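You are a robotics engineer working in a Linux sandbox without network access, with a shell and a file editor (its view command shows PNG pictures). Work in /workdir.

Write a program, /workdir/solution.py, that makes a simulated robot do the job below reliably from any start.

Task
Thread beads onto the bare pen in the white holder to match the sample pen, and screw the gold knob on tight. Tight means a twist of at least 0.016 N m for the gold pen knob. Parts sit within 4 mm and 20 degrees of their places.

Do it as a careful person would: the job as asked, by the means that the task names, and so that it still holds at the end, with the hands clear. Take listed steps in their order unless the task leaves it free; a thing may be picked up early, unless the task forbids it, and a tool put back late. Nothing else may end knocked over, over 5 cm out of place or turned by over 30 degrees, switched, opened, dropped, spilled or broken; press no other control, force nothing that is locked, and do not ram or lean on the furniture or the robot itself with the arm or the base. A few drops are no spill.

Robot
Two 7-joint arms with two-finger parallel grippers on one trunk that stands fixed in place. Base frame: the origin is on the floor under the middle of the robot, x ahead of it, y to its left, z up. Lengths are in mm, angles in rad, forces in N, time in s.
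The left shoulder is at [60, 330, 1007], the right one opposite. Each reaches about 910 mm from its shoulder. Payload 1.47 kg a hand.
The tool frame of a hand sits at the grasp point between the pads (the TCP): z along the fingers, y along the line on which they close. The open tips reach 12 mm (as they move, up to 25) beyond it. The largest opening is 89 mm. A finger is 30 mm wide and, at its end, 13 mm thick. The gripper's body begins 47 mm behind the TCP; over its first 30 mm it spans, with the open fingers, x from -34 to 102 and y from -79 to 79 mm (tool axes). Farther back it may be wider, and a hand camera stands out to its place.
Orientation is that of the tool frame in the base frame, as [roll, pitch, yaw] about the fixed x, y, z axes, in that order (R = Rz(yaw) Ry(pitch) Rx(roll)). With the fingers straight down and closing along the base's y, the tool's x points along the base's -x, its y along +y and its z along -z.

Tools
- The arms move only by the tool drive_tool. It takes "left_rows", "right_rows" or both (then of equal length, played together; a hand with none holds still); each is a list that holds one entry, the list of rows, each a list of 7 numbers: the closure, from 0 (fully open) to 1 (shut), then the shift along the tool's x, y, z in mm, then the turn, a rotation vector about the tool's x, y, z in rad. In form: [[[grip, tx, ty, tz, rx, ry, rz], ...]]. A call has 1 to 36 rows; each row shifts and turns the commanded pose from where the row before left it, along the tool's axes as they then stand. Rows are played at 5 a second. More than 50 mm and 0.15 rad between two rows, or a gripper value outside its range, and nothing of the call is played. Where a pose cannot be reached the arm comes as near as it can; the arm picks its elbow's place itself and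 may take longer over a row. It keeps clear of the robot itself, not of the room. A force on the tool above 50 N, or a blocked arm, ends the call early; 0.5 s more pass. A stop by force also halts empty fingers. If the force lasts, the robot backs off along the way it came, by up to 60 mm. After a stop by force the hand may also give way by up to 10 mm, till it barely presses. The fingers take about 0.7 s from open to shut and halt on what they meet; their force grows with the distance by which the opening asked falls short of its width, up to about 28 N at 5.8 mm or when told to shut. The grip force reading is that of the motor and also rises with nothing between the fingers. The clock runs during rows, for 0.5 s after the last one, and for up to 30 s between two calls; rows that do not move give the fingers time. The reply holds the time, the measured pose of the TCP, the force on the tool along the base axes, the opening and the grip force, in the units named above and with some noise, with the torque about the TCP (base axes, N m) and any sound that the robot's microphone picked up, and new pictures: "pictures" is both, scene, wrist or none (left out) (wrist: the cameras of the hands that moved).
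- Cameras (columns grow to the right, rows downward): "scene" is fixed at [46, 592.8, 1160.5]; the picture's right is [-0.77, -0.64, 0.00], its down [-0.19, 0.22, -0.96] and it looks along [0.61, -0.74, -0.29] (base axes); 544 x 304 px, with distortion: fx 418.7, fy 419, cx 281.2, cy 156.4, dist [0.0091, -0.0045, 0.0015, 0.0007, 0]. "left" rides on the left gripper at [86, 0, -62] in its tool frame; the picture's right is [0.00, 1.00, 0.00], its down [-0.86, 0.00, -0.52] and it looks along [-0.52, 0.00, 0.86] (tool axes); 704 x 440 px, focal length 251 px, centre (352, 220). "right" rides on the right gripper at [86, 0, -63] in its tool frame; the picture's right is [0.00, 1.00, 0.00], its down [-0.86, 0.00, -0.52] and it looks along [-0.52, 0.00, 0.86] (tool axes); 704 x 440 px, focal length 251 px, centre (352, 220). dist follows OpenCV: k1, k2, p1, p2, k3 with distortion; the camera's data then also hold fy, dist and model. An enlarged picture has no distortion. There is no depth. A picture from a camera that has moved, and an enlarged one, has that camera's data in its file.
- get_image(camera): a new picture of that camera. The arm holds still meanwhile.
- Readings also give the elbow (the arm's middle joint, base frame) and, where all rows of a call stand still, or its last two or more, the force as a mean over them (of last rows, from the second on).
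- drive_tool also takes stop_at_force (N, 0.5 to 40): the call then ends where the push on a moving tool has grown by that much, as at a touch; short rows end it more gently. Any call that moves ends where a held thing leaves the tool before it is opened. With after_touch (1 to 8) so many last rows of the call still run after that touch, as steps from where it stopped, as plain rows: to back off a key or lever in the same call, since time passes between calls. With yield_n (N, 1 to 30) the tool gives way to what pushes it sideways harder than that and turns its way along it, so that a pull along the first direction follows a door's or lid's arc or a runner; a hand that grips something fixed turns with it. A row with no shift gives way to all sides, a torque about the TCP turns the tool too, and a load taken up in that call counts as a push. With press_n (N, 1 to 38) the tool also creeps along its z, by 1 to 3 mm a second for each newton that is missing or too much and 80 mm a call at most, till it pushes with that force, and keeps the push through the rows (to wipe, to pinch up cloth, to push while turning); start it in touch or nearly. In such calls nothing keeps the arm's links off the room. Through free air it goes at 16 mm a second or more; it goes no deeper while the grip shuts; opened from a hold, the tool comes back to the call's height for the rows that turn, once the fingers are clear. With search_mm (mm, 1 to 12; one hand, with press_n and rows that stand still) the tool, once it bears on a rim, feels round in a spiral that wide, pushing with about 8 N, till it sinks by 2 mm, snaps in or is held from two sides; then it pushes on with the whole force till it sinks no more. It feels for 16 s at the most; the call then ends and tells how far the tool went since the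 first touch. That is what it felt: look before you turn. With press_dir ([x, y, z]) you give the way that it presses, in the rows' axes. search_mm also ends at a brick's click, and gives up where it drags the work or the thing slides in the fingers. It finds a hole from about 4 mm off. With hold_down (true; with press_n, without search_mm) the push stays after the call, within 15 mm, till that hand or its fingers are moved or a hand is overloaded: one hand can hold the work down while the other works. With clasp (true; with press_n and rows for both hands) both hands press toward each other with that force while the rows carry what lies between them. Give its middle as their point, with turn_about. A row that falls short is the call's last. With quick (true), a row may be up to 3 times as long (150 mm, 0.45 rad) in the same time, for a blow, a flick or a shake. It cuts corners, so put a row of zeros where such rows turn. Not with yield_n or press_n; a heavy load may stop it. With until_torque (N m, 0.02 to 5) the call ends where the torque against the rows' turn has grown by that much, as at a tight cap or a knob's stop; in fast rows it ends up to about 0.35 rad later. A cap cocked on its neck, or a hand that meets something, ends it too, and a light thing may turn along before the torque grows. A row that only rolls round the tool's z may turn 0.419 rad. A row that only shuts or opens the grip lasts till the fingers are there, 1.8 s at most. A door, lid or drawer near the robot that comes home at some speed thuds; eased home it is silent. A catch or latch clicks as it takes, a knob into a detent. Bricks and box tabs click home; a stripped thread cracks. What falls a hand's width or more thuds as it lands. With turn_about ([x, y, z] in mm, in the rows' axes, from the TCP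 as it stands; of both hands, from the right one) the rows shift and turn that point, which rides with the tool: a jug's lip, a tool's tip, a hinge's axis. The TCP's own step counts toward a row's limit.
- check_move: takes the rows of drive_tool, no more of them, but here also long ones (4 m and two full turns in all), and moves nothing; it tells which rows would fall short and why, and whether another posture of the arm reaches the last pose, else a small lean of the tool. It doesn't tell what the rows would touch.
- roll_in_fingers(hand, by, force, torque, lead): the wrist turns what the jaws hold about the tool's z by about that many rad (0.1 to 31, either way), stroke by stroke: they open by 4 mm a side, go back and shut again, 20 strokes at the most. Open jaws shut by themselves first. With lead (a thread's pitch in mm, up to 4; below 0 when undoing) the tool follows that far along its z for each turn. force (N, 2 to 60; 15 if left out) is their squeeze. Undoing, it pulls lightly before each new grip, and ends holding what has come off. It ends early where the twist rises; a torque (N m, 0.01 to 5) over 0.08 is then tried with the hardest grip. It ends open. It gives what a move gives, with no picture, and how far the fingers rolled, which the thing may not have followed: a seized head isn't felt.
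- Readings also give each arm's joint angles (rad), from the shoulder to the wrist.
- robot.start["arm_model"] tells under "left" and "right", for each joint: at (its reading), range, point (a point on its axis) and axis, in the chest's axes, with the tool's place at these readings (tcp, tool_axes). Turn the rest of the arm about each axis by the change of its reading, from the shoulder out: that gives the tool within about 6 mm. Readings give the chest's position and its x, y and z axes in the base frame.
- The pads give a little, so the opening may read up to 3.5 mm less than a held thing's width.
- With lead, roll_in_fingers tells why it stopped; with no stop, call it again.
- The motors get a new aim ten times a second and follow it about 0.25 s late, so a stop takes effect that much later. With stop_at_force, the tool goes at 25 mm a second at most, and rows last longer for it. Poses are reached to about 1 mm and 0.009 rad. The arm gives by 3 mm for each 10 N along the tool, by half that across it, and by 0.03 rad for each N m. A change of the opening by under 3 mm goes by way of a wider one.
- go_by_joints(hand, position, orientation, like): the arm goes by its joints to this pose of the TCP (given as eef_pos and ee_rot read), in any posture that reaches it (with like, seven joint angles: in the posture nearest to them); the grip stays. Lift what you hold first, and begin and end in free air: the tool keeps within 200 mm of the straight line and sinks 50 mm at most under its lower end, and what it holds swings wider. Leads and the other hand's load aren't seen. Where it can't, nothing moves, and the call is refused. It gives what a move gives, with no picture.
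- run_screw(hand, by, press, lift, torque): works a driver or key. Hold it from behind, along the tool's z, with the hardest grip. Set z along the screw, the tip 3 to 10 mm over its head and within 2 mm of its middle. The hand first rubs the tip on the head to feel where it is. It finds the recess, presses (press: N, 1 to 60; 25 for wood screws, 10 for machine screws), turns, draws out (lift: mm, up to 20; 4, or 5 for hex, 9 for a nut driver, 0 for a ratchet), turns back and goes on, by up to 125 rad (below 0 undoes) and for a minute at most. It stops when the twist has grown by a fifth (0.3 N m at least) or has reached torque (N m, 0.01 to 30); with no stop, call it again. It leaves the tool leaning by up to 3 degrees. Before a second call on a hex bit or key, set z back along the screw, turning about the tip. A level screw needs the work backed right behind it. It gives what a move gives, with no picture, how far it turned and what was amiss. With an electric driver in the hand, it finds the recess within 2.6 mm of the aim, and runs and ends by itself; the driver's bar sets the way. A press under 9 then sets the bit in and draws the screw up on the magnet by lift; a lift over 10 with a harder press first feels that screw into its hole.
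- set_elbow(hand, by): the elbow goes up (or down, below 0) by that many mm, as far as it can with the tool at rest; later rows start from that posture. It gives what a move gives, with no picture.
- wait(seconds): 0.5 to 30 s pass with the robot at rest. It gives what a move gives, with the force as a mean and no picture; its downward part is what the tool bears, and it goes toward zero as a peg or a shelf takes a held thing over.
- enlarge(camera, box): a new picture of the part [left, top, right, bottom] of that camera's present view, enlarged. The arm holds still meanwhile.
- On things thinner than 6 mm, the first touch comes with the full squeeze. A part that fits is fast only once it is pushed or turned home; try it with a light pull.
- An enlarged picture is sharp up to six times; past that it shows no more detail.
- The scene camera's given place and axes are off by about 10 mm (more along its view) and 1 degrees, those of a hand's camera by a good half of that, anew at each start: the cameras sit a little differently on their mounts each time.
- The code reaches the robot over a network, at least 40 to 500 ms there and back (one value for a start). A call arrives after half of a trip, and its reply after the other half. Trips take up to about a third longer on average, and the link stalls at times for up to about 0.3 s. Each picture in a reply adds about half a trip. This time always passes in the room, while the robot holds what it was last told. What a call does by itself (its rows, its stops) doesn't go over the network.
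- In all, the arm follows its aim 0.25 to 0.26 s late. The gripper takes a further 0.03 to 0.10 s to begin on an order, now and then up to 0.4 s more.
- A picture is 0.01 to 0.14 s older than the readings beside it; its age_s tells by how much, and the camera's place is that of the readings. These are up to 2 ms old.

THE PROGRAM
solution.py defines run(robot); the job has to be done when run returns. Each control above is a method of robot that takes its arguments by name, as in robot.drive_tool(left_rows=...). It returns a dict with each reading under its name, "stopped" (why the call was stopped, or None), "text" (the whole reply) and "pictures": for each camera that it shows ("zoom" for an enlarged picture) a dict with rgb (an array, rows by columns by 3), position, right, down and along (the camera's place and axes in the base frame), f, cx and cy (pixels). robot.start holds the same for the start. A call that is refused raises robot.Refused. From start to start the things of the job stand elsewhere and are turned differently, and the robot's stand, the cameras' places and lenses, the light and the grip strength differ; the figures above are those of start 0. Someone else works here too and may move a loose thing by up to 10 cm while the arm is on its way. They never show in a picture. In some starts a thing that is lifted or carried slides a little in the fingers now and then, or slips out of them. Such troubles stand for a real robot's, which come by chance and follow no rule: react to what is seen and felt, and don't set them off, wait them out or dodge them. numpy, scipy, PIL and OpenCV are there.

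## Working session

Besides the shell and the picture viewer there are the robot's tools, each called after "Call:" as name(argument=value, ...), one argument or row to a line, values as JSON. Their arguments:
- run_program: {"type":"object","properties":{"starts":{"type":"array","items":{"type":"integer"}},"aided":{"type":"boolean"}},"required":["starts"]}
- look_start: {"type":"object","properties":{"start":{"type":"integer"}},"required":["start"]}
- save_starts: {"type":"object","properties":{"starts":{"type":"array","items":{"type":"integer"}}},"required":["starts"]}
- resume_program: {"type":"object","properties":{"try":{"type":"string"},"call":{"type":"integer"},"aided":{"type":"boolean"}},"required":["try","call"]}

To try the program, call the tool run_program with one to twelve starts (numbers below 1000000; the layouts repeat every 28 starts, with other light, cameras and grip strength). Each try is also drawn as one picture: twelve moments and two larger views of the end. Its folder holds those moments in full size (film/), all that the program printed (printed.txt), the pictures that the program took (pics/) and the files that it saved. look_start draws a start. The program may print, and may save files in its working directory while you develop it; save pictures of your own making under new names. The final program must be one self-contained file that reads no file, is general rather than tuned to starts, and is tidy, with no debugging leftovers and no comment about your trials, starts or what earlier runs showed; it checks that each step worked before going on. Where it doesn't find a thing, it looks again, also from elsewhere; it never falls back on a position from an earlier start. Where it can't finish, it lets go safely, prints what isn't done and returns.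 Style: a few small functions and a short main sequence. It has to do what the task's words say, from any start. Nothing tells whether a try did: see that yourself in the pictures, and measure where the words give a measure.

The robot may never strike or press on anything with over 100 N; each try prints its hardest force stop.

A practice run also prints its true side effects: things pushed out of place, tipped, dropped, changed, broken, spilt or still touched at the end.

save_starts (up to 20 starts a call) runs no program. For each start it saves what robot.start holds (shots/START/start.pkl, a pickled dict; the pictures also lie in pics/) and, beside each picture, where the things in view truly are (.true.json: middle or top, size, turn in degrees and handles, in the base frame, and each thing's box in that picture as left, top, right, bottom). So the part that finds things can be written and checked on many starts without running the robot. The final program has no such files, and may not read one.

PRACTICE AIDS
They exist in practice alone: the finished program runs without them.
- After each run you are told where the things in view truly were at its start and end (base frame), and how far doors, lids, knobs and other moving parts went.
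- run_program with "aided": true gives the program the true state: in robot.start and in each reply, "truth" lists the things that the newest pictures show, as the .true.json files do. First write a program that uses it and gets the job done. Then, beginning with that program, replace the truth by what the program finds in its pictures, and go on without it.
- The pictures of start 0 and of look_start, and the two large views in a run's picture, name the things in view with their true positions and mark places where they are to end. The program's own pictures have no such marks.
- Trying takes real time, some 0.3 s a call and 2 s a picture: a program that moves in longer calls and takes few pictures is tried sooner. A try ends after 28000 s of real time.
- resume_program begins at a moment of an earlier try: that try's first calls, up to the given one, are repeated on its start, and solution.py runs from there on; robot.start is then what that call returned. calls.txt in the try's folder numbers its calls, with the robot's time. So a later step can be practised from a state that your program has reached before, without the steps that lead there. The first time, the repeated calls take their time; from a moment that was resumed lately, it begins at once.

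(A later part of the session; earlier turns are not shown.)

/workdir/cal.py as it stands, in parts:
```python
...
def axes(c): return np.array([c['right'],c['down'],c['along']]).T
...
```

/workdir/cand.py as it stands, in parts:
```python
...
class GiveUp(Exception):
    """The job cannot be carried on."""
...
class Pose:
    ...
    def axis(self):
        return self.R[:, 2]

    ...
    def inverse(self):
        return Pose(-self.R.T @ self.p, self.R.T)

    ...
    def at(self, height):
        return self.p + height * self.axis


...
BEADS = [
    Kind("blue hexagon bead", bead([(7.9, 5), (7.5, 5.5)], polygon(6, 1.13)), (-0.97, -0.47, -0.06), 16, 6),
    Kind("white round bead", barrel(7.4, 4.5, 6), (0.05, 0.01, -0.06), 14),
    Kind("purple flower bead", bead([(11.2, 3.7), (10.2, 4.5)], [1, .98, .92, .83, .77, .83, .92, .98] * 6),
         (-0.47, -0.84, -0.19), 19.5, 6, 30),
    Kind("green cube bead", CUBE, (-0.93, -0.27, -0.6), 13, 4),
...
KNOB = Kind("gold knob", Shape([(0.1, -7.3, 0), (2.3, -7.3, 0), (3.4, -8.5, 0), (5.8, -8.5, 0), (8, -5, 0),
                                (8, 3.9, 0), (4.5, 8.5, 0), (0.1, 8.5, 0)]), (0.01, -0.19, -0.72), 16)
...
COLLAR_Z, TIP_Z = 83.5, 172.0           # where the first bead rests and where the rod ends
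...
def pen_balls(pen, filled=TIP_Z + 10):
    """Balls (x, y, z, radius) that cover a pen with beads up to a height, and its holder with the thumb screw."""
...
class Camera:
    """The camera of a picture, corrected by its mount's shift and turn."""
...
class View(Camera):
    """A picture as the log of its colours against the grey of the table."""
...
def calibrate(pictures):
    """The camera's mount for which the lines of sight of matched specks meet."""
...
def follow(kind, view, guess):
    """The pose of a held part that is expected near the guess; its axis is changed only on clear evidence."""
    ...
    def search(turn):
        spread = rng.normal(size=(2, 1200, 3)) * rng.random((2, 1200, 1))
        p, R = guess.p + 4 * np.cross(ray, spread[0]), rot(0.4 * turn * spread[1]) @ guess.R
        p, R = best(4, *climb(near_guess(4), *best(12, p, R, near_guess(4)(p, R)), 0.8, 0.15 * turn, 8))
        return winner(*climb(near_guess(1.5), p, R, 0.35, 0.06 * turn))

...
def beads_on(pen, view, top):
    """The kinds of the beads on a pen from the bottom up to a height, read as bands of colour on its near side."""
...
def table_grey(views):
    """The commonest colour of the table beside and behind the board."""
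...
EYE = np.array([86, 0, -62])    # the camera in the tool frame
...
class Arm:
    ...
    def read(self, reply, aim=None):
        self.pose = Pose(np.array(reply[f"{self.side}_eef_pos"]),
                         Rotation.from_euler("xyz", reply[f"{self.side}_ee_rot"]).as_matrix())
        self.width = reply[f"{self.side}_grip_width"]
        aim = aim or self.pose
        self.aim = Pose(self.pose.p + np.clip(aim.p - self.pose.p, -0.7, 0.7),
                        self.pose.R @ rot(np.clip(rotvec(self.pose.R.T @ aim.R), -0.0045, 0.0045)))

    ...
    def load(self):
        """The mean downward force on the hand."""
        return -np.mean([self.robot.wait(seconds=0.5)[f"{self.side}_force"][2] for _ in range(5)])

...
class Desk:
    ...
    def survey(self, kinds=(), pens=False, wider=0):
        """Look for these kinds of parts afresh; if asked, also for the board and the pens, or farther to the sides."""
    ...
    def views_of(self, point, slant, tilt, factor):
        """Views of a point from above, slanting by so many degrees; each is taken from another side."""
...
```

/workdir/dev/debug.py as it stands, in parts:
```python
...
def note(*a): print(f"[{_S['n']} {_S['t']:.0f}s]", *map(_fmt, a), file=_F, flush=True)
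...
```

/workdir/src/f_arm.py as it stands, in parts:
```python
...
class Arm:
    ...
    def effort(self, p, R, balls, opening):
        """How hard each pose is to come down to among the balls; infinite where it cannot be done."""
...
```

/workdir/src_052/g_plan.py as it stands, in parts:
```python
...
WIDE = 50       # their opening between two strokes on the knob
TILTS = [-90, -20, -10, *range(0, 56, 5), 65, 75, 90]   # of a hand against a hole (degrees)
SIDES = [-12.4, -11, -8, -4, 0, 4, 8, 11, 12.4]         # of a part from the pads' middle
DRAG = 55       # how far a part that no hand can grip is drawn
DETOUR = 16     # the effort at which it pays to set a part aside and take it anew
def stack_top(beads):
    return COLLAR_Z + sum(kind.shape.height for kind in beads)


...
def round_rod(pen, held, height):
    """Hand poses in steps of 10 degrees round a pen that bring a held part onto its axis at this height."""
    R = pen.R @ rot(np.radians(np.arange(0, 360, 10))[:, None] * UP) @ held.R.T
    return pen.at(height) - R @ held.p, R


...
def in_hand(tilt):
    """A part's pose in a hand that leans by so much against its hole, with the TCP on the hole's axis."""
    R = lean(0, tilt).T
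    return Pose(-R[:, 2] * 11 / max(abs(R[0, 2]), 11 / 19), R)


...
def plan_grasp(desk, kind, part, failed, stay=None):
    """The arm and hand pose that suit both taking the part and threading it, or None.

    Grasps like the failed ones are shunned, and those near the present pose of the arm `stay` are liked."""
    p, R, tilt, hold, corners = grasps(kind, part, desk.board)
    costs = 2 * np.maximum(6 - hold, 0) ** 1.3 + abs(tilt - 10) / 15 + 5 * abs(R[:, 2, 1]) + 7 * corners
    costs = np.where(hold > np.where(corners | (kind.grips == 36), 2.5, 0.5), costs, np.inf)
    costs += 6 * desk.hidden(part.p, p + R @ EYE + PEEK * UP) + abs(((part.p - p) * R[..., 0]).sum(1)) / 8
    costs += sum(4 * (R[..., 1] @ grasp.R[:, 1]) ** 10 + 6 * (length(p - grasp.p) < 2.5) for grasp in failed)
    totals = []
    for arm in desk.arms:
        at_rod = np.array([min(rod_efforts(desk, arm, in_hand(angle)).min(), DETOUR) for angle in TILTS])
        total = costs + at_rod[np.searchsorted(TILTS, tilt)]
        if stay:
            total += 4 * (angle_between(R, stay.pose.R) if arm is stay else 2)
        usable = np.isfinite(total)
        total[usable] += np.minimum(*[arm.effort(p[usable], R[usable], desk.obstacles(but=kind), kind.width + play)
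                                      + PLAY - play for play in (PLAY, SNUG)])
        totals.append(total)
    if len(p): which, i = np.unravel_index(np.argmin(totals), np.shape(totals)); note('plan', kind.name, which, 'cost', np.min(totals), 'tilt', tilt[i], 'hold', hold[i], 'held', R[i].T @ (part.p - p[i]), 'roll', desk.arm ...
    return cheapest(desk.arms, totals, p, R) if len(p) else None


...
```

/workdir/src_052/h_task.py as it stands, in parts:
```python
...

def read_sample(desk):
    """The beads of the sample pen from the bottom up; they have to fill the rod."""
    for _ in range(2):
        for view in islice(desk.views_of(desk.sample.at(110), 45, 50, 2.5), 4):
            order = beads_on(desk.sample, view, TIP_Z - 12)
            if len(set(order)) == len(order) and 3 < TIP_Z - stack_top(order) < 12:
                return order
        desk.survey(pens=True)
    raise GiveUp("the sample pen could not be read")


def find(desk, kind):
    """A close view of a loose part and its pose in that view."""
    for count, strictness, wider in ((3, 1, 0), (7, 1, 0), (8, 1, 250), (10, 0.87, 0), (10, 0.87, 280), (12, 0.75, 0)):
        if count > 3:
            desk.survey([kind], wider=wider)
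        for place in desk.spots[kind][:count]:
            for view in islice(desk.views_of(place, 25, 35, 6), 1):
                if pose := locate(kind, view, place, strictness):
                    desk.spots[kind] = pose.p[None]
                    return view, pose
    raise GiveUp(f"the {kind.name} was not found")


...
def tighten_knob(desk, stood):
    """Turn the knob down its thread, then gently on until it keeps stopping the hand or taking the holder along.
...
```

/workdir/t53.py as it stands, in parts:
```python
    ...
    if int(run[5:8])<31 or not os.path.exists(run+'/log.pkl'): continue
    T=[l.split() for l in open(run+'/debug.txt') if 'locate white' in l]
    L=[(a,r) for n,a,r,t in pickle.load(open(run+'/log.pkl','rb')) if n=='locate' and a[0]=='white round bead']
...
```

View /workdir/m1.png

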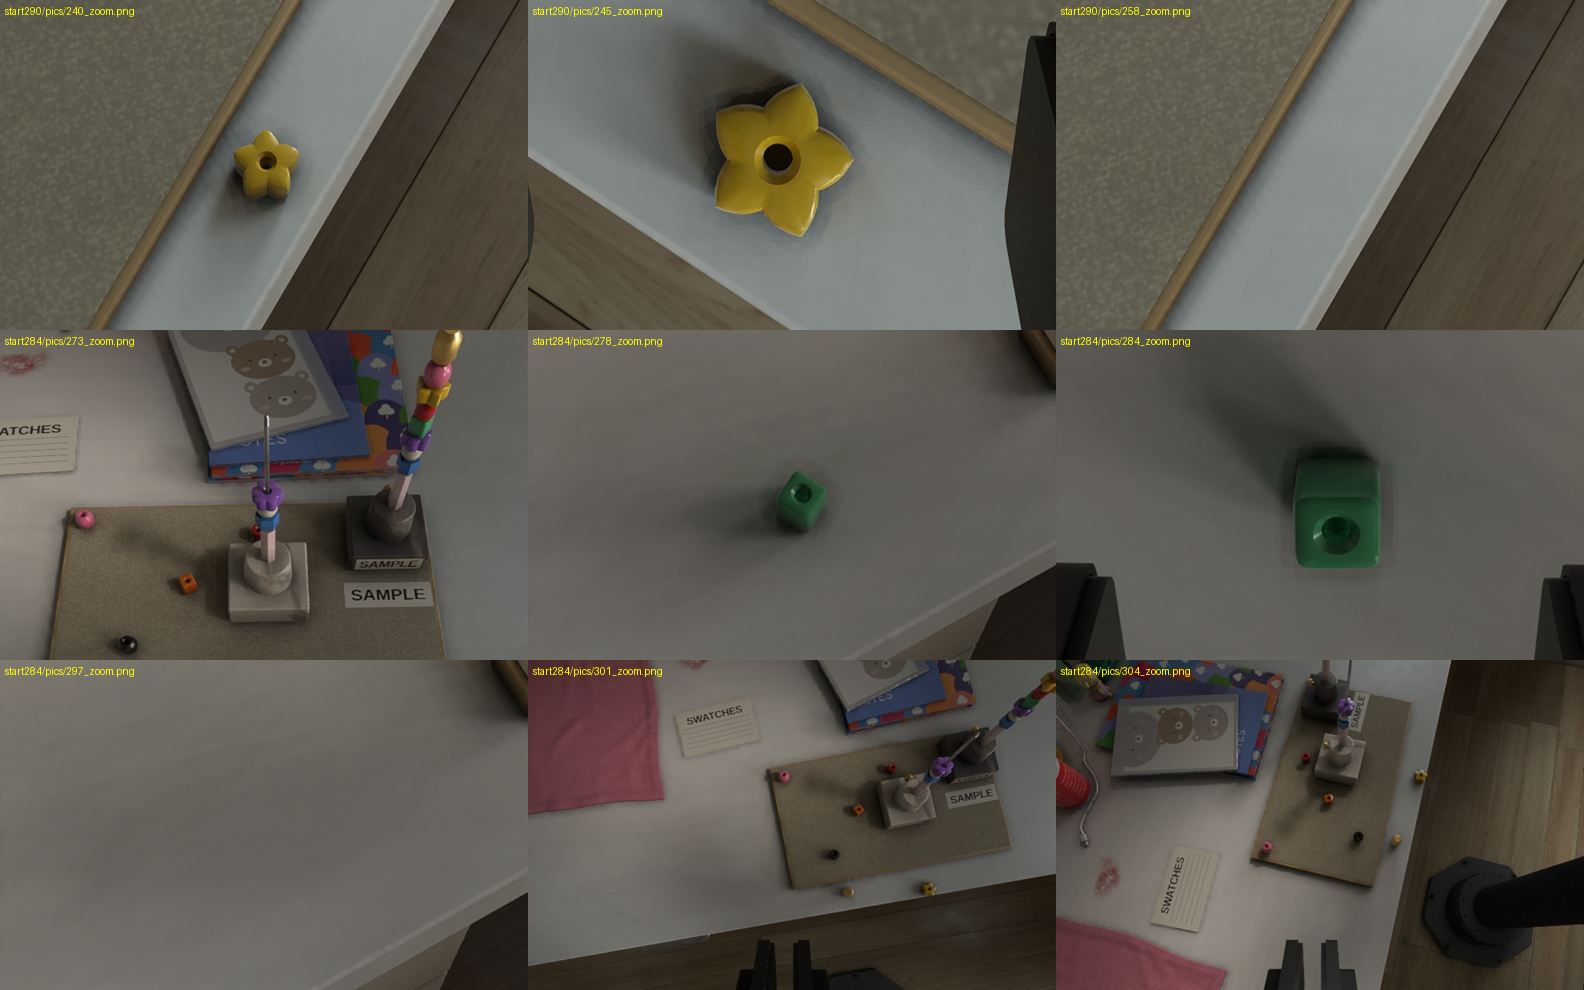

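```bash
cd /workdir; cat > t59.py <<'EOF'
import glob, pickle, json, numpy as np
from PIL import Image
exec(open('cand.py').read())
C=np.array([[0,1,0],[-0.857,0,-0.515],[-0.515,0,0.857]]).T
def over(eye,axes,p,R,h):
    T=axes@C.T; tp=eye-T@EYE; q=(p-tp)@T; a=R[:,2]@T
    return q@a+15*abs(a[0])-25*a[2]-h/2, np.degrees(np.arctan2(a[0],-a[2]))
K={k.name:k for k in BEADS+[KNOB]}
for f in sorted(glob.glob('runs/04[3-9]_*/log.pkl')):
    L=pickle.load(open(f,'rb')); out={}
    for name,a,r,t in L:
        if name=='follow' and a[0] in('gold knob','pink round bead'):
            o,t=over(a[1]['eye'],a[1]['axes'],r[1],r[2],K[a[0]].shape.height); out.setdefault(a[0][:4],[]).append((round(o,1),round(t)))
    if any(o>4 for v in out.values() for o,_ in v) or any(len(v)>1 for v in out.values()): print(f[5:-8],{k:[(float(a),b) for a,b in v] for k,v in out.items()})
d='runs/052_start276/pics/'
def pic(n):
    f=d+f'{n:03d}_zoom'; j=json.load(open(f+'.json')); j['rgb']=np.array(Image.open(f+'.png').convert('RGB')); return j
ns=sorted(int(f.split('/')[-1].split('_')[0]) for f in glob.glob(d+'*_zoom.png'))
ps=[pic(n) for n in ns[5:10]]; m=calibrate(ps); g=table_grey([View(p,m) for p in ps])
for n in (384,409,537):
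    v=View(pic(n),m,g); r=follow(KNOB,v,Pose(np.array([704,-86,758+172+8.5+8.]))); print(n,r.p,over(v.eye,v.axes,r.p,r.R,17))
EOF
python3 t59.py; grep -n "rod_efforts" src/*.py
```

```text
046_start212 {'pink': [(5.3, 10)], 'gold': [(8.0, 15)]}
046_start213 {'pink': [(4.6, 50)], 'gold': [(1.5, 40)]}
046_start219 {'pink': [(6.0, 10)], 'gold': [(5.6, 15)]}
046_start220 {'pink': [(-4.0, 10)], 'gold': [(17.6, 96), (13.4, 54), (13.7, 54)]}
047_start224 {'pink': [(-15.7, 15)], 'gold': [(7.0, 64)]}
047_start225 {'pink': [(4.1, 20)], 'gold': [(5.8, 20), (4.8, 20)]}
047_start235 {'pink': [(10.1, 20)], 'gold': [(6.9, 5)]}
384 [701.14777449 -87.95333962 945.70412985] (np.float64(15.190714387294758), np.float64(74.87884395292188))
409 [701.58297528 -88.92697373 945.95783197] (np.float64(15.822032383860723), np.float64(74.90330480852907))
537 [701.64456239 -88.66576825 945.50748473] (np.float64(15.219108748519258), np.float64(64.95066889600392))
src/g_plan.py:86:def rod_efforts(desk, arm, held):
src/g_plan.py:146:        at_rod = np.array([min(rod_efforts(desk, arm, in_hand(angle)).min(), DETOUR) for angle in TILTS])
src/h_task.py:107:        if np.isfinite(rod_efforts(desk, arm, held).min()):
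src/h_task.py:119:        efforts = rod_efforts(desk, arm, held)
```

Call:
save_starts(
  starts=[276,212,213,214,215,216,217,218,219,220,221,222,223,224,225,226,227,228,229,235],
)

```text
shots/276: start.pkl, pics/000_scene.true.json, pics/000_right.true.json, pics/000_left.true.json
shots/212: start.pkl, pics/000_scene.true.json, pics/000_right.true.json, pics/000_left.true.json
shots/213: start.pkl, pics/000_scene.true.json, pics/000_right.true.json, pics/000_left.true.json
shots/214: start.pkl, pics/000_scene.true.json, pics/000_right.true.json, pics/000_left.true.json
shots/215: start.pkl, pics/000_scene.true.json, pics/000_right.true.json, pics/000_left.true.json
shots/216: start.pkl, pics/000_scene.true.json, pics/000_right.true.json, pics/000_left.true.json
shots/217: start.pkl, pics/000_scene.true.json, pics/000_right.true.json, pics/000_left.true.json
shots/218: start.pkl, pics/000_scene.true.json, pics/000_right.true.json, pics/000_left.true.json
shots/219: start.pkl, pics/000_scene.true.json, pics/000_right.true.json, pics/000_left.true.json
shots/220: start.pkl, pics/000_scene.true.json, pics/000_right.true.json, pics/000_left.true.json
shots/221: start.pkl, pics/000_scene.true.json, pics/000_right.true.json, pics/000_left.true.json
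shots/222: start.pkl, pics/000_scene.true.json, pics/000_right.true.json, pics/000_left.true.json
shots/223: start.pkl, pics/000_scene.true.json, pics/000_right.true.json, pics/000_left.true.json
shots/224: start.pkl, pics/000_scene.true.json, pics/000_right.true.json, pics/000_left.true.json
shots/225: start.pkl, pics/000_scene.true.json, pics/000_right.true.json, pics/000_left.true.json
shots/226: start.pkl, pics/000_scene.true.json, pics/000_right.true.json, pics/000_left.true.json
shots/227: start.pkl, pics/000_scene.true.json, pics/000_right.true.json, pics/000_left.true.json
shots/228: start.pkl, pics/000_scene.true.json, pics/000_right.true.json, pics/000_left.true.json
shots/229: start.pkl, pics/000_scene.true.json, pics/000_right.true.json, pics/000_left.true.json
shots/235: start.pkl, pics/000_scene.true.json, pics/000_right.true.json, pics/000_left.true.json
```

```bash
cd /workdir; cat > t59.py <<'EOF'
import glob, pickle, json, re, os, numpy as np
from PIL import Image
exec(open('cand.py').read())
def tool(st,side,mount):
    h=Pose(np.array(st[side+'_eef_pos']),Rotation.from_euler('xyz',st[side+'_ee_rot']).as_matrix()); c=Camera(st['pictures'][side],mount)
    return Pose(c.eye,c.axes).inverse()@h
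def over(hand,p,R,h):
    q=(p-hand.p)@hand.R; a=R[:,2]@hand.R
    return round(float(q@a+15*abs(a[0])-25*a[2]-h/2),1), round(float(np.degrees(np.arctan2(a[0],-a[2])))), q.round(1).tolist()
for f in sorted(glob.glob('runs/04[6-7]_*/log.pkl')):
    n=re.search(r'start(\d+)',f)[1]
    if not os.path.exists(f'shots/{n}/start.pkl'): continue
    st=pickle.load(open(f'shots/{n}/start.pkl','rb')); L=pickle.load(open(f,'rb'))
    txt=open(f.replace('log.pkl','debug.txt')).read()
    ms=[np.array(eval(x)) for x in re.findall(r'array\((\[.*?\])\)',txt)[:2]]
    side=re.findall(r'width (\w+) 11',txt)[-1]; T=tool(st,side,ms[side=='right'])
    print(n,side,[over(Pose(a[1]['eye'],a[1]['axes'])@T,r[1],r[2],17) for name,a,r,t in L if name=='follow' and a[0]=='gold knob'])
d='runs/052_start276/pics/'
def pic(n):
    f=d+f'{n:03d}_zoom'; j=json.load(open(f+'.json')); j['rgb']=np.array(Image.open(f+'.png').convert('RGB')); return j
ns=sorted(int(f.split('/')[-1].split('_')[0]) for f in glob.glob(d+'*_zoom.png'))
ps=[pic(n) for n in ns[5:10]]; m=calibrate(ps); g=table_grey([View(p,m) for p in ps]); T=tool(pickle.load(open('shots/276/start.pkl','rb')),'right',m)
for n in (384,409,537):
    v=View(pic(n),m,g); r=follow(KNOB,v,Pose(np.array([704,-86,758+172+8.5+8.]))); print(n,r.p,over(Pose(v.eye,v.axes)@T,r.p,r.R,17))
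EOF
python3 t59.py
```

```text
212 left [(1.2, 15, [-10.9, 0.9, 16.1])]
213 right [(-2.1, 40, [-7.9, 1.3, 22.7])]
214 right [(-0.7, 10, [-3.4, -0.2, 19.1])]
215 left [(0.4, 35, [-5.6, -0.5, 20.7])]
216 right [(-1.2, 20, [-7.6, -0.4, 19.9])]
217 left [(-1.7, 55, [-12.4, -0.0, 16.9])]
218 right [(-2.5, 30, [-10.8, 0.0, 20.5])]
219 left [(-1.0, 15, [-8.1, 1.7, 19.1])]
220 right [(14.5, 96, [9.0, 0.7, 18.9]), (13.1, 54, [6.1, 0.1, 17.3]), (13.3, 54, [6.3, 0.1, 17.2])]
221 right [(-1.8, 5, [-1.1, 0.2, 19.5])]
222 right [(-1.8, 0, [-0.1, -0.3, 18.3])]
223 right [(-1.1, 5, [2.8, -0.3, 19.0])]
224 left [(13.3, 65, [7.4, -0.6, 21.4])]
225 right [(0.3, 20, [-9.7, 0.4, 17.6]), (-0.7, 20, [-10.7, 0.2, 18.3])]
226 right [(0.1, 5, [1.7, 0.3, 17.9])]
227 right [(-0.8, 5, [-0.0, 0.3, 18.7])]
228 left [(-1.9, 20, [-10.8, 0.6, 19.5])]
229 left [(0.6, 30, [-5.3, 0.7, 20.1])]
235 right [(-1.2, 5, [0.1, -0.1, 19.0])]
384 [701.14777449 -87.95333962 945.70412985] (13.6, 75, [6.6, 0.6, 20.1])
409 [701.58297528 -88.92697373 945.95783197] (14.3, 75, [7.2, 0.6, 19.7])
537 [701.64456239 -88.66576825 945.50748473] (13.2, 65, [7.1, 0.7, 20.9])
```

```bash
cd /workdir; python3 - <<'EOF'
def sub(f,old,new):
    s=open(f).read(); assert s.count(old)==1,(f,old,s.count(old)); open(f,'w').write(s.replace(old,new))
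sub('src/g_plan.py','''def rod_efforts(desk, arm, held):
    """How hard it is to thread a held part from each side. The camera has to see it from above."""
    p, R = round_rod(desk.pen, held, TIP_Z - 15)
    in_sight = held.axis[2] < -0.15 and held.axis[0] > -0.45 and abs(held.axis[1]) < 0.3
    return arm.effort(p, R, pen_balls(desk.sample), 34) + (0 if in_sight else np.inf)
''','''def pad_room(desk, kind, p, axis):
    """The gap between the pads and the threaded beads when a part held at p, along this axis, is on the rod."""
    overhang = (p * axis).sum(-1) + 15 * abs(axis[..., 0]) - 25 * axis[..., 2] - kind.shape.height / 2
    return TIP_Z - (0 if kind is KNOB else 9) - overhang - stack_top(desk.threaded)


def rod_efforts(desk, arm, kind, held):
    """How hard it is to thread a held part from each side. The camera has to see it from above."""
    p, R = round_rod(desk.pen, held, TIP_Z - 15)
    in_sight = held.axis[2] < -0.15 and held.axis[0] > -0.45 and abs(held.axis[1]) < 0.3
    fits = pad_room(desk, kind, held.p, held.axis) > -1
    return arm.effort(p, R, pen_balls(desk.sample), 34) + (0 if in_sight and fits else np.inf)
''')
sub('src/g_plan.py','''    totals = []
    for arm in desk.arms:
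        at_rod = np.array([min(rod_efforts(desk, arm, in_hand(angle)).min(), DETOUR) for angle in TILTS])
        total = costs + at_rod[np.searchsorted(TILTS, tilt)]
''','''    held, hole = np.einsum("ni,nij->nj", part.p - p, R), part.axis @ R
    fits = pad_room(desk, kind, held, hole * -np.sign(hole[:, 2:])) > 2
    totals = []
    for arm in desk.arms:
        at_rod = np.array([min(rod_efforts(desk, arm, kind, in_hand(angle)).min(), DETOUR) for angle in TILTS])
        total = costs + np.where(fits, at_rod[np.searchsorted(TILTS, tilt)], DETOUR)
''')
sub('src/h_task.py','rod_efforts(desk, arm, held).min()','rod_efforts(desk, arm, kind, held).min()')
sub('src/h_task.py','efforts = rod_efforts(desk, arm, held)','efforts = rod_efforts(desk, arm, kind, held)')
EOF
sed -n '/^def line_ups/,/^def arc/p;/^def run/,$p' src/h_task.py; sed -n '/^def plan_grasp/,/^def crowding/p' src/g_plan.py
```

```text
def line_ups(desk, kind):
    """Fetch a part and line it up over the rod, again and again until the caller is content.

    Yields the arm and the hand pose at which the part's lower end is level with the tip."""
    level, failed = TIP_Z + kind.shape.height / 2, []
    for _ in range(6):
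        arm, held = pick(desk, kind, failed)
        nudges = list(NUDGES)
        for _ in range(7):
            if not (nudges and (over := find_tip(desk, arm, kind, held))):
                break
            arm.move(over, on_axis(over, desk.pen, held, level + GAP))
            if not arm.holds(kind):
                break
            guess = arm.pose @ held
            seen = arm.pose.inverse() @ follow(kind, arm.zoom(guess.p, 5), guess)
            note('held', held.p, held.axis, 'seen', seen.p, seen.axis)
            if seen.axis @ held.axis < 0.99:    # it has turned in the fingers
                held = seen
                continue
            start = on_axis(arm.aim, desk.pen, seen, level)
            start = start.shifted(nudges.pop(0) * np.cross(start.R[:, 1], desk.pen.axis))
            arm.move(start.shifted(5 * desk.pen.axis))
            if not arm.holds(kind):
                break
            yield arm, start
            if not arm.taken_at:
                break
            arm.move(start.shifted(GAP * desk.pen.axis), step=8)
        set_down(arm, arm.taken_at)
    raise GiveUp(f"the {kind.name} could not be put on the rod")


def release(arm, kind, pen):
    """Let go of a part on the rod and draw the hand up along the pen."""
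    arm.set_width(kind.width + PLAY)
    arm.taken_at = None
    arm.move(arm.aim.shifted(45 * pen.axis), step=23)


def carries(desk, kind):
    """Whether the bare pen shows this bead on top of those threaded before."""
    views = islice(desk.views_of(desk.pen.at(110), 45, 50, 2.5), 4)
    return any(kind in beads_on(desk.pen, view, stack_top(desk.threaded + [kind]))[-2:] for view in views)


def thread_bead(desk, kind):
    """Slide a bead onto the rod by feel, let it go and see that it is there."""
    depth = min(kind.shape.height + 15, TIP_Z - stack_top(desk.threaded) - 4)
    for arm, start in line_ups(desk, kind):
        arm.feel(start, -desk.pen.axis, np.r_[-3:5:1.2, np.linspace(7, depth, 6)], force=3.5)
        note('depth', (start.p - arm.pose.p) @ desk.pen.axis, depth)
        if (start.p - arm.pose.p) @ desk.pen.axis > 7 or not arm.holds(kind):
            release(arm, kind, desk.pen)
            if carries(desk, kind):
                break
    desk.threaded.append(kind)
    del desk.spots[kind]


def arc(knob, hand, angle, step, press=0.0):
def run(robot):
    desk = Desk(robot)
    left_to_do = "threading the beads and screwing the knob on"
    try:
        desk.survey(BEADS + [KNOB], pens=True)
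        for kind in read_sample(desk):
            thread_bead(desk, kind)
        left_to_do, stood = "screwing the knob on", desk.pen
        start_knob(desk)
        tighten_knob(desk, stood)
    except (GiveUp, robot.Refused) as reason:
        print(f"Not done: {left_to_do} ({reason}). Beads on the pen: {len(desk.threaded)}.")
    finally:
        leave(desk)
def plan_grasp(desk, kind, part, failed, stay=None):
    """The arm and hand pose that suit both taking the part and threading it, or None.

    Grasps like the failed ones are shunned, and those near the present pose of the arm `stay` are liked."""
    p, R, tilt, hold, corners = grasps(kind, part, desk.board)
    costs = 2 * np.maximum(6 - hold, 0) ** 1.3 + abs(tilt - 10) / 15 + 5 * abs(R[:, 2, 1]) + 7 * corners
    costs = np.where(hold > np.where(corners | (kind.grips == 36), 2.5, 0.5), costs, np.inf)
    costs += 6 * desk.hidden(part.p, p + R @ EYE + PEEK * UP) + abs(((part.p - p) * R[..., 0]).sum(1)) / 8
    costs += sum(4 * (R[..., 1] @ grasp.R[:, 1]) ** 10 + 6 * (length(p - grasp.p) < 2.5) for grasp in failed)
    held, hole = np.einsum("ni,nij->nj", part.p - p, R), part.axis @ R
    fits = pad_room(desk, kind, held, hole * -np.sign(hole[:, 2:])) > 2
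    totals = []
    for arm in desk.arms:
        at_rod = np.array([min(rod_efforts(desk, arm, kind, in_hand(angle)).min(), DETOUR) for angle in TILTS])
        total = costs + np.where(fits, at_rod[np.searchsorted(TILTS, tilt)], DETOUR)
        if stay:
            total += 4 * (angle_between(R, stay.pose.R) if arm is stay else 2)
        usable = np.isfinite(total)
        total[usable] += np.minimum(*[arm.effort(p[usable], R[usable], desk.obstacles(but=kind), kind.width + play)
                                      + PLAY - play for play in (PLAY, SNUG)])
        totals.append(total)
    if len(p): which, i = np.unravel_index(np.argmin(totals), np.shape(totals)); note('plan', kind.name, which, 'cost', np.min(totals), 'tilt', tilt[i], 'hold', hold[i], 'held', R[i].T @ (part.p - p[i]), 'roll', desk.arms[which].bearings(p[i], R[i])[1])
    return cheapest(desk.arms, totals, p, R) if len(p) else None


def crowding(desk, kind, places, axes=UP):
```

```bash
cd /workdir; python3 - <<'EOF'
def sub(f,old,new):
    s=open(f).read(); assert s.count(old)==1,(f,old,s.count(old)); open(f,'w').write(s.replace(old,new))
f='src/h_task.py'
sub(f,'''            if seen.axis @ held.axis < 0.99:    # it has turned in the fingers
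                held = seen
''','''            note('pad room', pad_room(desk, kind, seen.p, seen.axis))
            if seen.axis @ held.axis < 0.99 or pad_room(desk, kind, seen.p, seen.axis) < -1:
                held = seen     # it has turned or slid in the fingers
''')
s=open(f).read(); print(s[s.index('def read_sample'):s.index('def find(')])
EOF
```

```text
def read_sample(desk):
    """The beads of the sample pen from the bottom up; they have to fill the rod."""
    for _ in range(2):
        for view in islice(desk.views_of(desk.sample.at(110), 45, 50, 2.5), 4):
            order = beads_on(desk.sample, view, TIP_Z - 12)
            if len(set(order)) == len(order) and 3 < TIP_Z - stack_top(order) < 12:
                return order
        desk.survey(pens=True)
    raise GiveUp("the sample pen could not be read")
```

```bash
cd /workdir; python3 - <<'EOF'
def sub(f,old,new):
    s=open(f).read(); assert s.count(old)==1,(f,old,s.count(old)); open(f,'w').write(s.replace(old,new))
f='src/h_task.py'
s=open(f).read()
sub(f,s[s.index('def read_sample'):s.index('def find(')],'''def read_beads(desk, which):
    """The beads of the desk's "pen" or "sample" from the bottom up; they have to fill the rod."""
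    for _ in range(2):
        pen = getattr(desk, which)
        for view in islice(desk.views_of(pen.at(110), 45, 50, 2.5), 4):
            order = beads_on(pen, view, TIP_Z - 12)
            if len(set(order)) == len(order) and 3 < TIP_Z - stack_top(order) < 12:
                return order
        desk.survey(pens=True)
    raise GiveUp(f"no full row of beads was seen on the {which}")


''')
sub(f,'''        for kind in read_sample(desk):
''','''        order = read_beads(desk, "sample")
        for kind in order:
''')
sub(f,'''        tighten_knob(desk, stood)
    except (GiveUp, robot.Refused) as reason:
        print(f"Not done: {left_to_do} ({reason}). Beads on the pen: {len(desk.threaded)}.")
''','''        tighten_knob(desk, stood)
        left_to_do = "matching the sample"
        if read_beads(desk, "pen") != order:
            raise GiveUp("the pen shows other beads")
    except (GiveUp, robot.Refused) as reason:
        print(f"Not done: {left_to_do} ({reason}). Beads threaded: {len(desk.threaded)}.")
''')
EOF
cat > t60.py <<'EOF'
import sys, numpy as np
N=[]
note=lambda *a: N.append(a)
def load(src):
    G={'note':note,'__name__':'x'}; exec(src,G); return G
import glob
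new=load(''.join(open(f).read() for f in sorted(glob.glob('src/*.py')))); old=load(''.join(open(f).read() for f in sorted(glob.glob('src_052/*.py'))))
class Rb:
    start={f'{s}_{k}':v for s in('left','right') for k,v in (('eef_pos',[375,111,1083]),('ee_rot',[3.14,0,3.14]),('grip_width',88))}
for label,bp,penp,smp,kp in (('276',[610,-65],[701,-89],[662,-195],[557,-279,758]),('274',[710,-15],[771,-37],[762,-145],[661,-244,758]),('283',[575,-79],[524,-125],[634,-206],[529,-243,766])):
  for yaw in range(0,360,30):
    out=[]
    for G in (old,new):
        Pose,rot,UP=G['Pose'],G['rot'],G['UP']; desk=G['Desk'](Rb); desk.board=Pose(np.r_[bp,758.]); desk.pen=Pose(np.r_[penp,758.]); desk.sample=Pose(np.r_[smp,758.]); desk.threaded=G['BEADS'][:7]
        part=Pose(np.array(kp,float),rot(np.radians(yaw)*UP)@rot([0,np.pi/2,0])); plan=G['plan_grasp'](desk,G['KNOB'],part,[])
        if not plan: out.append('none'); continue
        held=plan[1].inverse()@part; n=N[-1]
        pr=new['pad_room'](desk,new['KNOB'],held.p,held.axis)
        out.append(f"{plan[0].side:5s} cost {n[4]:5.1f} tilt {n[6]:4.0f} hold {n[8]:4.1f} room {pr:5.1f} az {held.axis[2]:5.2f}")
    print(label,yaw,' | '.join(out))
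EOF
python3 t60.py
```

```text
Traceback (most recent call last):
  File "/workdir/t60.py", line 19, in <module>
    out.append(f"{plan[0].side:5s} cost {n[4]:5.1f} tilt {n[6]:4.0f} hold {n[8]:4.1f} room {pr:5.1f} az {held.axis[2]:5.2f}")
                                         ~^^^
IndexError: tuple index out of range
```

```bash
cd /workdir; grep -n "def note\|^note" src/*.py; sed -i "s/n=N\[-1\]/n=[x for x in N if x[0]=='plan'][-1]/; s/exec(src,G); return G/exec(src,G); G['note']=note; return G/" t60.py; python3 t60.py
```

```text
276 0 right cost   7.4 tilt   75 hold  5.5 room  -7.7 az -0.26 | right cost  21.3 tilt   90 hold  7.0 room   1.2 az -0.00
276 30 right cost  17.1 tilt   75 hold  2.8 room  -9.8 az -0.26 | right cost  21.4 tilt   90 hold  7.0 room   1.2 az -0.00
276 60 right cost   7.9 tilt   75 hold  5.5 room  -7.7 az -0.26 | right cost  21.6 tilt   90 hold  7.0 room  16.0 az -0.00
276 90 right cost   8.6 tilt   75 hold  5.5 room  -7.7 az -0.26 | right cost  21.3 tilt   90 hold  7.0 room  16.0 az -0.00
276 120 right cost   9.8 tilt   75 hold  5.5 room  -7.7 az -0.26 | right cost  21.5 tilt   90 hold  7.0 room  16.0 az -0.00
276 150 right cost  11.5 tilt   75 hold  5.5 room  -7.7 az -0.26 | right cost  21.5 tilt   90 hold  7.0 room   1.2 az -0.00
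276 180 right cost  21.3 tilt   90 hold  7.0 room   1.2 az -0.00 | right cost  21.3 tilt   90 hold  7.0 room   1.2 az -0.00
276 210 right cost  12.3 tilt   75 hold  5.5 room  -7.7 az -0.26 | right cost  21.4 tilt   90 hold  7.0 room   1.2 az -0.00
276 240 right cost  10.4 tilt   75 hold  5.5 room  -7.7 az -0.26 | right cost  21.6 tilt   90 hold  7.0 room  16.0 az -0.00
276 270 right cost   9.0 tilt   75 hold  5.5 room  -7.7 az -0.26 | right cost  21.3 tilt   90 hold  7.0 room  16.0 az -0.00
276 300 right cost   8.1 tilt   75 hold  5.5 room  -7.7 az -0.26 | right cost  21.5 tilt   90 hold  7.0 room  16.0 az -0.00
276 330 right cost   7.6 tilt   75 hold  5.5 room  -7.7 az -0.26 | right cost  21.5 tilt   90 hold  7.0 room   1.2 az -0.00
274 0 right cost  14.5 tilt   75 hold  5.5 room  -7.7 az -0.26 | right cost  21.4 tilt   90 hold  7.0 room   1.2 az -0.00
274 30 right cost  13.8 tilt   75 hold  5.5 room  -7.7 az -0.26 | right cost  21.4 tilt   90 hold  7.0 room   1.2 az -0.00
274 60 right cost  10.8 tilt   75 hold  5.5 room  -7.7 az -0.26 | right cost  21.7 tilt   90 hold  7.0 room  16.0 az -0.00
274 90 right cost   8.7 tilt   75 hold  5.5 room  -7.7 az -0.26 | right cost  21.4 tilt   90 hold  7.0 room  16.0 az -0.00
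274 120 right cost   9.6 tilt   75 hold  5.5 room  -7.7 az -0.26 | right cost  21.5 tilt   90 hold  7.0 room  16.0 az -0.00
274 150 right cost  11.2 tilt   75 hold  5.5 room  -7.7 az -0.26 | right cost  21.5 tilt   90 hold  7.0 room   1.2 az -0.00
274 180 right cost  21.4 tilt   90 hold  7.0 room   1.2 az -0.00 | right cost  21.4 tilt   90 hold  7.0 room   1.2 az -0.00
274 210 right cost  13.3 tilt   65 hold  4.6 room  -6.8 az -0.42 | right cost  21.4 tilt   90 hold  7.0 room   1.2 az -0.00
274 240 right cost  10.4 tilt   75 hold  5.5 room  -7.7 az -0.26 | right cost  21.7 tilt   90 hold  7.0 room  16.0 az -0.00
274 270 right cost   9.0 tilt   75 hold  5.5 room  -7.7 az -0.26 | right cost  21.4 tilt   90 hold  7.0 room  16.0 az -0.00
274 300 right cost   9.4 tilt   75 hold  5.5 room  -7.7 az -0.26 | right cost  21.5 tilt   90 hold  7.0 room  16.0 az -0.00
274 330 right cost  12.3 tilt   75 hold  5.5 room  -7.7 az -0.26 | right cost  21.5 tilt   90 hold  7.0 room   1.2 az -0.00
283 0 right cost   7.5 tilt   75 hold  5.5 room  -7.7 az -0.26 | right cost  21.4 tilt   90 hold  7.0 room   1.0 az -0.00
283 30 right cost  17.1 tilt   75 hold  2.8 room  -9.8 az -0.26 | right cost  21.5 tilt   90 hold  7.0 room   1.2 az -0.00
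283 60 right cost   7.9 tilt   75 hold  5.5 room  -7.7 az -0.26 | right cost  21.7 tilt   90 hold  7.0 room   1.2 az -0.00
283 90 right cost  21.4 tilt   90 hold  7.0 room  16.0 az -0.00 | right cost  21.4 tilt   90 hold  7.0 room  16.0 az -0.00
283 120 right cost   9.7 tilt   75 hold  5.5 room  -7.7 az -0.26 | right cost  22.1 tilt   90 hold  7.0 room   1.2 az -0.00
283 150 right cost  11.3 tilt   75 hold  5.5 room  -7.7 az -0.26 | right cost  21.5 tilt   90 hold  7.0 room   1.2 az -0.00
283 180 left  cost  13.4 tilt   50 hold  4.0 room  -7.7 az -0.64 | right cost  21.4 tilt   90 hold  7.0 room   1.0 az -0.00
283 210 right cost  21.5 tilt   90 hold  7.0 room   1.2 az -0.00 | right cost  21.5 tilt   90 hold  7.0 room   1.2 az -0.00
283 240 right cost  10.8 tilt   75 hold  5.5 room  -7.7 az -0.26 | right cost  21.7 tilt   90 hold  7.0 room   1.2 az -0.00
283 270 right cost   9.3 tilt   75 hold  5.5 room  -7.7 az -0.26 | right cost  21.4 tilt   90 hold  7.0 room  16.0 az -0.00
283 300 right cost   8.4 tilt   75 hold  5.5 room  -7.7 az -0.26 | right cost  22.1 tilt   90 hold  7.0 room   1.2 az -0.00
283 330 right cost   7.8 tilt   75 hold  5.5 room  -7.7 az -0.26 | right cost  21.5 tilt   90 hold  7.0 room   1.2 az -0.00
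```

```bash
cd /workdir; sed -i 's/TILTS = \[-90, -20, -10, \*range(0, 56, 5), 65, 75, 90\]   # of a hand against a hole (degrees)/TILTS = [-90, -20, -10, *range(0, 56, 5), 65, 75, 80, 90]   # of a hand against a hole (degrees)/; s/^SIDES = \[-12.4, -11, -8, -4, 0, 4, 8, 11, 12.4\]         #/SIDES = [-12.4, -11, -8, -4, 0, 4, 8, 11, 12.4]             #/' src/g_plan.py; grep -n "^TILTS\|^SIDES" src/g_plan.py; python3 t60.py; ls shots | tr '\n' ' '; python3 -c "
import json;d=json.load(open('shots/0/pics/000_scene.true.json'));print(str(d)[:900])"
```

```text
10:TILTS = [-90, -20, -10, *range(0, 56, 5), 65, 75, 80, 90]   # of a hand against a hole (degrees)
11:SIDES = [-12.4, -11, -8, -4, 0, 4, 8, 11, 12.4]             # of a part from the pads' middle
276 0 right cost   7.4 tilt   75 hold  5.5 room  -7.7 az -0.26 | right cost  11.7 tilt   80 hold  3.9 room   4.5 az -0.17
276 30 right cost  17.1 tilt   75 hold  2.8 room  -9.8 az -0.26 | right cost  21.4 tilt   90 hold  7.0 room   1.2 az -0.00
276 60 right cost   7.9 tilt   75 hold  5.5 room  -7.7 az -0.26 | right cost  12.2 tilt   80 hold  3.9 room   4.5 az -0.17
276 90 right cost   8.6 tilt   75 hold  5.5 room  -7.7 az -0.26 | right cost  13.0 tilt   80 hold  3.9 room   4.5 az -0.17
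276 120 right cost   9.8 tilt   75 hold  5.5 room  -7.7 az -0.26 | right cost  14.2 tilt   80 hold  3.9 room   4.5 az -0.17
276 150 right cost  11.5 tilt   75 hold  5.5 room  -7.7 az -0.26 | right cost  15.8 tilt   80 hold  3.9 room   4.5 az -0.17
276 180 right cost  21.3 tilt   90 hold  7.0 room   1.2 az -0.00 | right cost  21.3 tilt   90 hold  7.0 room   1.2 az -0.00
276 210 right cost  12.3 tilt   75 hold  5.5 room  -7.7 az -0.26 | right cost  16.6 tilt   80 hold  3.9 room   4.5 az -0.17
276 240 right cost  10.4 tilt   75 hold  5.5 room  -7.7 az -0.26 | right cost  14.8 tilt   80 hold  3.9 room   4.5 az -0.17
276 270 right cost   9.0 tilt   75 hold  5.5 room  -7.7 az -0.26 | right cost  13.4 tilt   80 hold  3.9 room   4.5 az -0.17
276 300 right cost   8.1 tilt   75 hold  5.5 room  -7.7 az -0.26 | right cost  12.4 tilt   80 hold  3.9 room   4.5 az -0.17
276 330 right cost   7.6 tilt   75 hold  5.5 room  -7.7 az -0.26 | right cost  11.9 tilt   80 hold  3.9 room   4.5 az -0.17
274 0 right cost  14.5 tilt   75 hold  5.5 room  -7.7 az -0.26 | right cost  18.3 tilt   80 hold  3.9 room   4.5 az -0.17
274 30 right cost  13.8 tilt   75 hold  5.5 room  -7.7 az -0.26 | right cost  17.8 tilt   80 hold  3.9 room   4.5 az -0.17
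274 60 right cost  10.8 tilt   75 hold  5.5 room  -7.7 az -0.26 | right cost  16.0 tilt   80 hold  3.9 room   4.5 az -0.17
274 90 right cost   8.7 tilt   75 hold  5.5 room  -7.7 az -0.26 | right cost  14.9 tilt   80 hold  3.9 room   4.5 az -0.17
274 120 right cost   9.6 tilt   75 hold  5.5 room  -7.7 az -0.26 | right cost  15.8 tilt   80 hold  3.9 room   4.5 az -0.17
274 150 right cost  11.2 tilt   75 hold  5.5 room  -7.7 az -0.26 | right cost  17.4 tilt   80 hold  3.9 room   4.5 az -0.17
274 180 right cost  21.4 tilt   90 hold  7.0 room   1.2 az -0.00 | right cost  21.4 tilt   90 hold  7.0 room   1.2 az -0.00
274 210 right cost  13.3 tilt   65 hold  4.6 room  -6.8 az -0.42 | right cost  21.4 tilt   90 hold  7.0 room   1.2 az -0.00
274 240 right cost  10.4 tilt   75 hold  5.5 room  -7.7 az -0.26 | right cost  16.6 tilt   80 hold  3.9 room   4.5 az -0.17
274 270 right cost   9.0 tilt   75 hold  5.5 room  -7.7 az -0.26 | right cost  15.2 tilt   80 hold  3.9 room   4.5 az -0.17
274 300 right cost   9.4 tilt   75 hold  5.5 room  -7.7 az -0.26 | right cost  15.2 tilt   80 hold  3.9 room   4.5 az -0.17
274 330 right cost  12.3 tilt   75 hold  5.5 room  -7.7 az -0.26 | right cost  16.9 tilt   80 hold  3.9 room   4.5 az -0.17
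283 0 right cost   7.5 tilt   75 hold  5.5 room  -7.7 az -0.26 | right cost  12.1 tilt   80 hold  3.9 room   4.5 az -0.17
283 30 right cost  17.1 tilt   75 hold  2.8 room  -9.8 az -0.26 | right cost  21.5 tilt   90 hold  7.0 room   1.2 az -0.00
283 60 right cost   7.9 tilt   75 hold  5.5 room  -7.7 az -0.26 | right cost  12.6 tilt   80 hold  3.9 room   4.5 az -0.17
283 90 right cost  21.4 tilt   90 hold  7.0 room  16.0 az -0.00 | right cost  21.4 tilt   90 hold  7.0 room  16.0 az -0.00
283 120 right cost   9.7 tilt   75 hold  5.5 room  -7.7 az -0.26 | right cost  14.4 tilt   80 hold  3.9 room   4.5 az -0.17
283 150 right cost  11.3 tilt   75 hold  5.5 room  -7.7 az -0.26 | right cost  16.0 tilt   80 hold  3.9 room   4.5 az -0.17
283 180 left  cost  13.4 tilt   50 hold  4.0 room  -7.7 az -0.64 | right cost  21.4 tilt   90 hold  7.0 room   1.0 az -0.00
283 210 right cost  21.5 tilt   90 hold  7.0 room   1.2 az -0.00 | right cost  21.5 tilt   90 hold  7.0 room   1.2 az -0.00
283 240 right cost  10.8 tilt   75 hold  5.5 room  -7.7 az -0.26 | right cost  15.5 tilt   80 hold  3.9 room   4.5 az -0.17
283 270 right cost   9.3 tilt   75 hold  5.5 room  -7.7 az -0.26 | right cost  14.0 tilt   80 hold  3.9 room   4.5 az -0.17
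283 300 right cost   8.4 tilt   75 hold  5.5 room  -7.7 az -0.26 | right cost  13.0 tilt   80 hold  3.9 room   4.5 az -0.17
283 330 right cost   7.8 tilt   75 hold  5.5 room  -7.7 az -0.26 | right cost  12.4 tilt   80 hold  3.9 room   4.5 az -0.17
0 1 10 11 12 13 14 15 16 17 18 19 2 20 21 212 213 214 215 216 217 218 219 22 220 221 222 223 224 225 226 227 228 229 23 235 24 25 26 27 276 3 4 5 6 7 8 9 {'time_s': 0.0, 'things': [{'name': 'bare pen stand', 'centre': [665.0, -40.0, 844.0], 'size': [70.0, 70.0, 172.0], 'yaw': -88.0, 'tilt': 0, 'foot_top_z': [758.0, 930.0], 'box': [225, 143, 268, 225]}, {'name': 'blue hexagon bead', 'centre': [613.0, 132.0, 763.0], 'size': [16.0, 18.0, 11.0], 'yaw': -123.0, 'tilt': 0, 'foot_top_z': [758.0, 769.0], 'box': [199, 246, 209, 255]}, {'name': 'white round bead', 'centre': [587.0, 37.0, 764.0], 'size': [14.0, 14.0, 12.0], 'yaw': -81.0, 'tilt': 0, 'foot_top_z': [758.0, 770.0], 'box': [245, 232, 252, 240]}, {'name': 'purple flower bead', 'centre': [683.0, 251.0, 754.0], 'size': [19.0, 22.0, 9.0], 'yaw': 32.0, 'tilt': 0, 'foot_top_z': [750.0, 759.0], 'box': [121, 264, 134, 274]}, {'name': 'green cube bead', 'centre': [694.0, 208.0, 756.0], 'size': [13.0, 13.0, 13.0], 'yaw': -122.0, 'tilt': 0, 'foot_top_z': [750.0, 763.0], 'box': [141, 252, 149, 262]}
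```

```bash
cd /workdir; cat > t61.py <<'EOF'
import sys, glob, json, numpy as np
N=[]
note=lambda *a: N.append(a)
def load(d):
    G={'note':note,'__name__':'x'}; exec(''.join(open(f).read() for f in sorted(glob.glob(d+'/*.py'))),G); return G
new,old=load('src'),load('src_052')
class Rb:
    start={f'{s}_{k}':v for s in('left','right') for k,v in (('eef_pos',[375,111,1083]),('ee_rot',[3.14,0,3.14]),('grip_width',88))}
idx=int(sys.argv[1]); name={7:'gold pen knob',6:'pink round bead',1:'white round bead',4:'red barrel bead'}[idx]
for L in range(28):
    T={}
    for f in glob.glob(f'shots/{L}/pics/*.true.json'): T.update({t['name']:t for t in json.load(open(f))['things']})
    row=[]
    for G in (old,new):
        Pose,rot,UP=G['Pose'],G['rot'],G['UP']; kind=G['KNOB'] if idx==7 else G['BEADS'][idx]; res=[]
        for yaw in (10,100,190,280):
            desk=G['Desk'](Rb); b=T['cream bead board']; desk.board=Pose(np.r_[b['centre'][:2],758.],rot(np.radians(b['yaw']+90)*UP))
            t=T['bare pen stand']; R=np.eye(3) if L!=10 else rot([0,0.24,0]); desk.pen=Pose(np.array(t['centre'])-86*R[:,2],R)
            s=T.get('finished sample pen'); desk.sample=Pose(np.r_[s['centre'][:2] if s else desk.board.p[:2]+[50,-130],758.]); desk.threaded=G['BEADS'][:idx]
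            c=np.array(T[name]['centre'],float); c[2]=(750 if G['off_board'](desk.board,c)>0 else 758)+kind.shape.radius
            part=Pose(c,rot(np.radians(yaw)*UP)@rot([0,np.pi/2,0])); out=''
            for k in range(4):
                plan=G['plan_grasp'](desk,kind,part,[])
                if not plan: out+='drag'; break
                arm,grasp=plan; held=grasp.inverse()@part
                if idx!=7 and held.axis[2]>0: held=Pose(held.p,held.R@rot([np.pi,0,0]))
                e=G['rod_efforts'](desk,arm,*([kind] if G is new else []),held).min()
                if np.isfinite(e): out+=f'{np.degrees(np.arccos(-held.axis[2])):.0f}/{e:.0f}'; break
                arm.taken_at=grasp; sd=G['plan_set_down'](desk,arm,kind,held); out+='>'
                if sd: part=sd[1]@held
            else: out+='XX'
            res.append(f'{out:7s}')
        row.append(' '.join(res))
    print(f'{L:2d}',' | '.join(row),flush=True)
EOF
(OMP_NUM_THREADS=1 python3 t61.py 6 > o0.txt 2>&1 &) ; OMP_NUM_THREADS=1 python3 t61.py 7; sleep 100; cat o0.txt
```

```text
Traceback (most recent call last):
  File "/workdir/t61.py", line 17, in <module>
    desk=G['Desk'](Rb); b=T['cream bead board']; desk.board=Pose(np.r_[b['centre'][:2],758.],rot(np.radians(b['yaw']+90)*UP))
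                          ~^^^^^^^^^^^^^^^^^^^^
KeyError: 'cream bead board'Traceback (most recent call last):
  File "/workdir/t61.py", line 17, in <module>
    desk=G['Desk'](Rb); b=T['cream bead board']; desk.board=Pose(np.r_[b['centre'][:2],758.],rot(np.radians(b['yaw']+90)*UP))
                          ~^^^^^^^^^^^^^^^^^^^^
KeyError: 'cream bead board'
```

```bash
cd /workdir; python3 - <<'EOF'
import glob,json
for L in range(28):
    T={}
    for f in glob.glob(f'shots/{L}/pics/*.true.json'): T.update({t['name']:t for t in json.load(open(f))['things']})
    print(L,[n for n in ('cream bead board','bare pen stand','finished sample pen','gold pen knob','pink round bead') if n not in T],[n for n in T if 'board' in n or 'sample' in n], T.get('gold pen knob',{}).get('tilt'))
EOF
```

```text
0 ['cream bead board', 'finished sample pen'] [] 90
1 [] ['cream bead board', 'finished sample pen'] 0
2 ['cream bead board', 'finished sample pen'] [] 0
3 [] ['cream bead board', 'finished sample pen'] 0
4 [] ['cream bead board', 'finished sample pen'] 0
5 [] ['finished sample pen', 'cream bead board'] 0
6 [] ['finished sample pen', 'cream bead board'] 0
7 [] ['finished sample pen', 'cream bead board'] 0
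8 [] ['cream bead board', 'finished sample pen'] 0
9 ['cream bead board', 'finished sample pen'] [] 0
10 [] ['cream bead board', 'finished sample pen'] 0
11 [] ['finished sample pen', 'cream bead board'] 0
12 [] ['finished sample pen', 'cream bead board'] 0
13 [] ['finished sample pen', 'cream bead board'] 0
14 [] ['finished sample pen', 'cream bead board'] 0
15 [] ['cream bead board', 'finished sample pen'] 0
16 [] ['finished sample pen', 'cream bead board'] 0
17 ['finished sample pen'] ['cream bead board'] 0
18 [] ['cream bead board', 'finished sample pen'] 0
19 ['cream bead board', 'finished sample pen'] [] 0
20 [] ['cream bead board', 'finished sample pen'] 0
21 ['cream bead board', 'finished sample pen'] [] 0
22 [] ['cream bead board', 'finished sample pen'] 0
23 [] ['finished sample pen', 'cream bead board'] 0
24 [] ['finished sample pen', 'cream bead board'] 90
25 ['cream bead board'] ['finished sample pen'] 0
26 [] ['finished sample pen', 'cream bead board'] 0
27 [] ['finished sample pen', 'cream bead board'] 0
```

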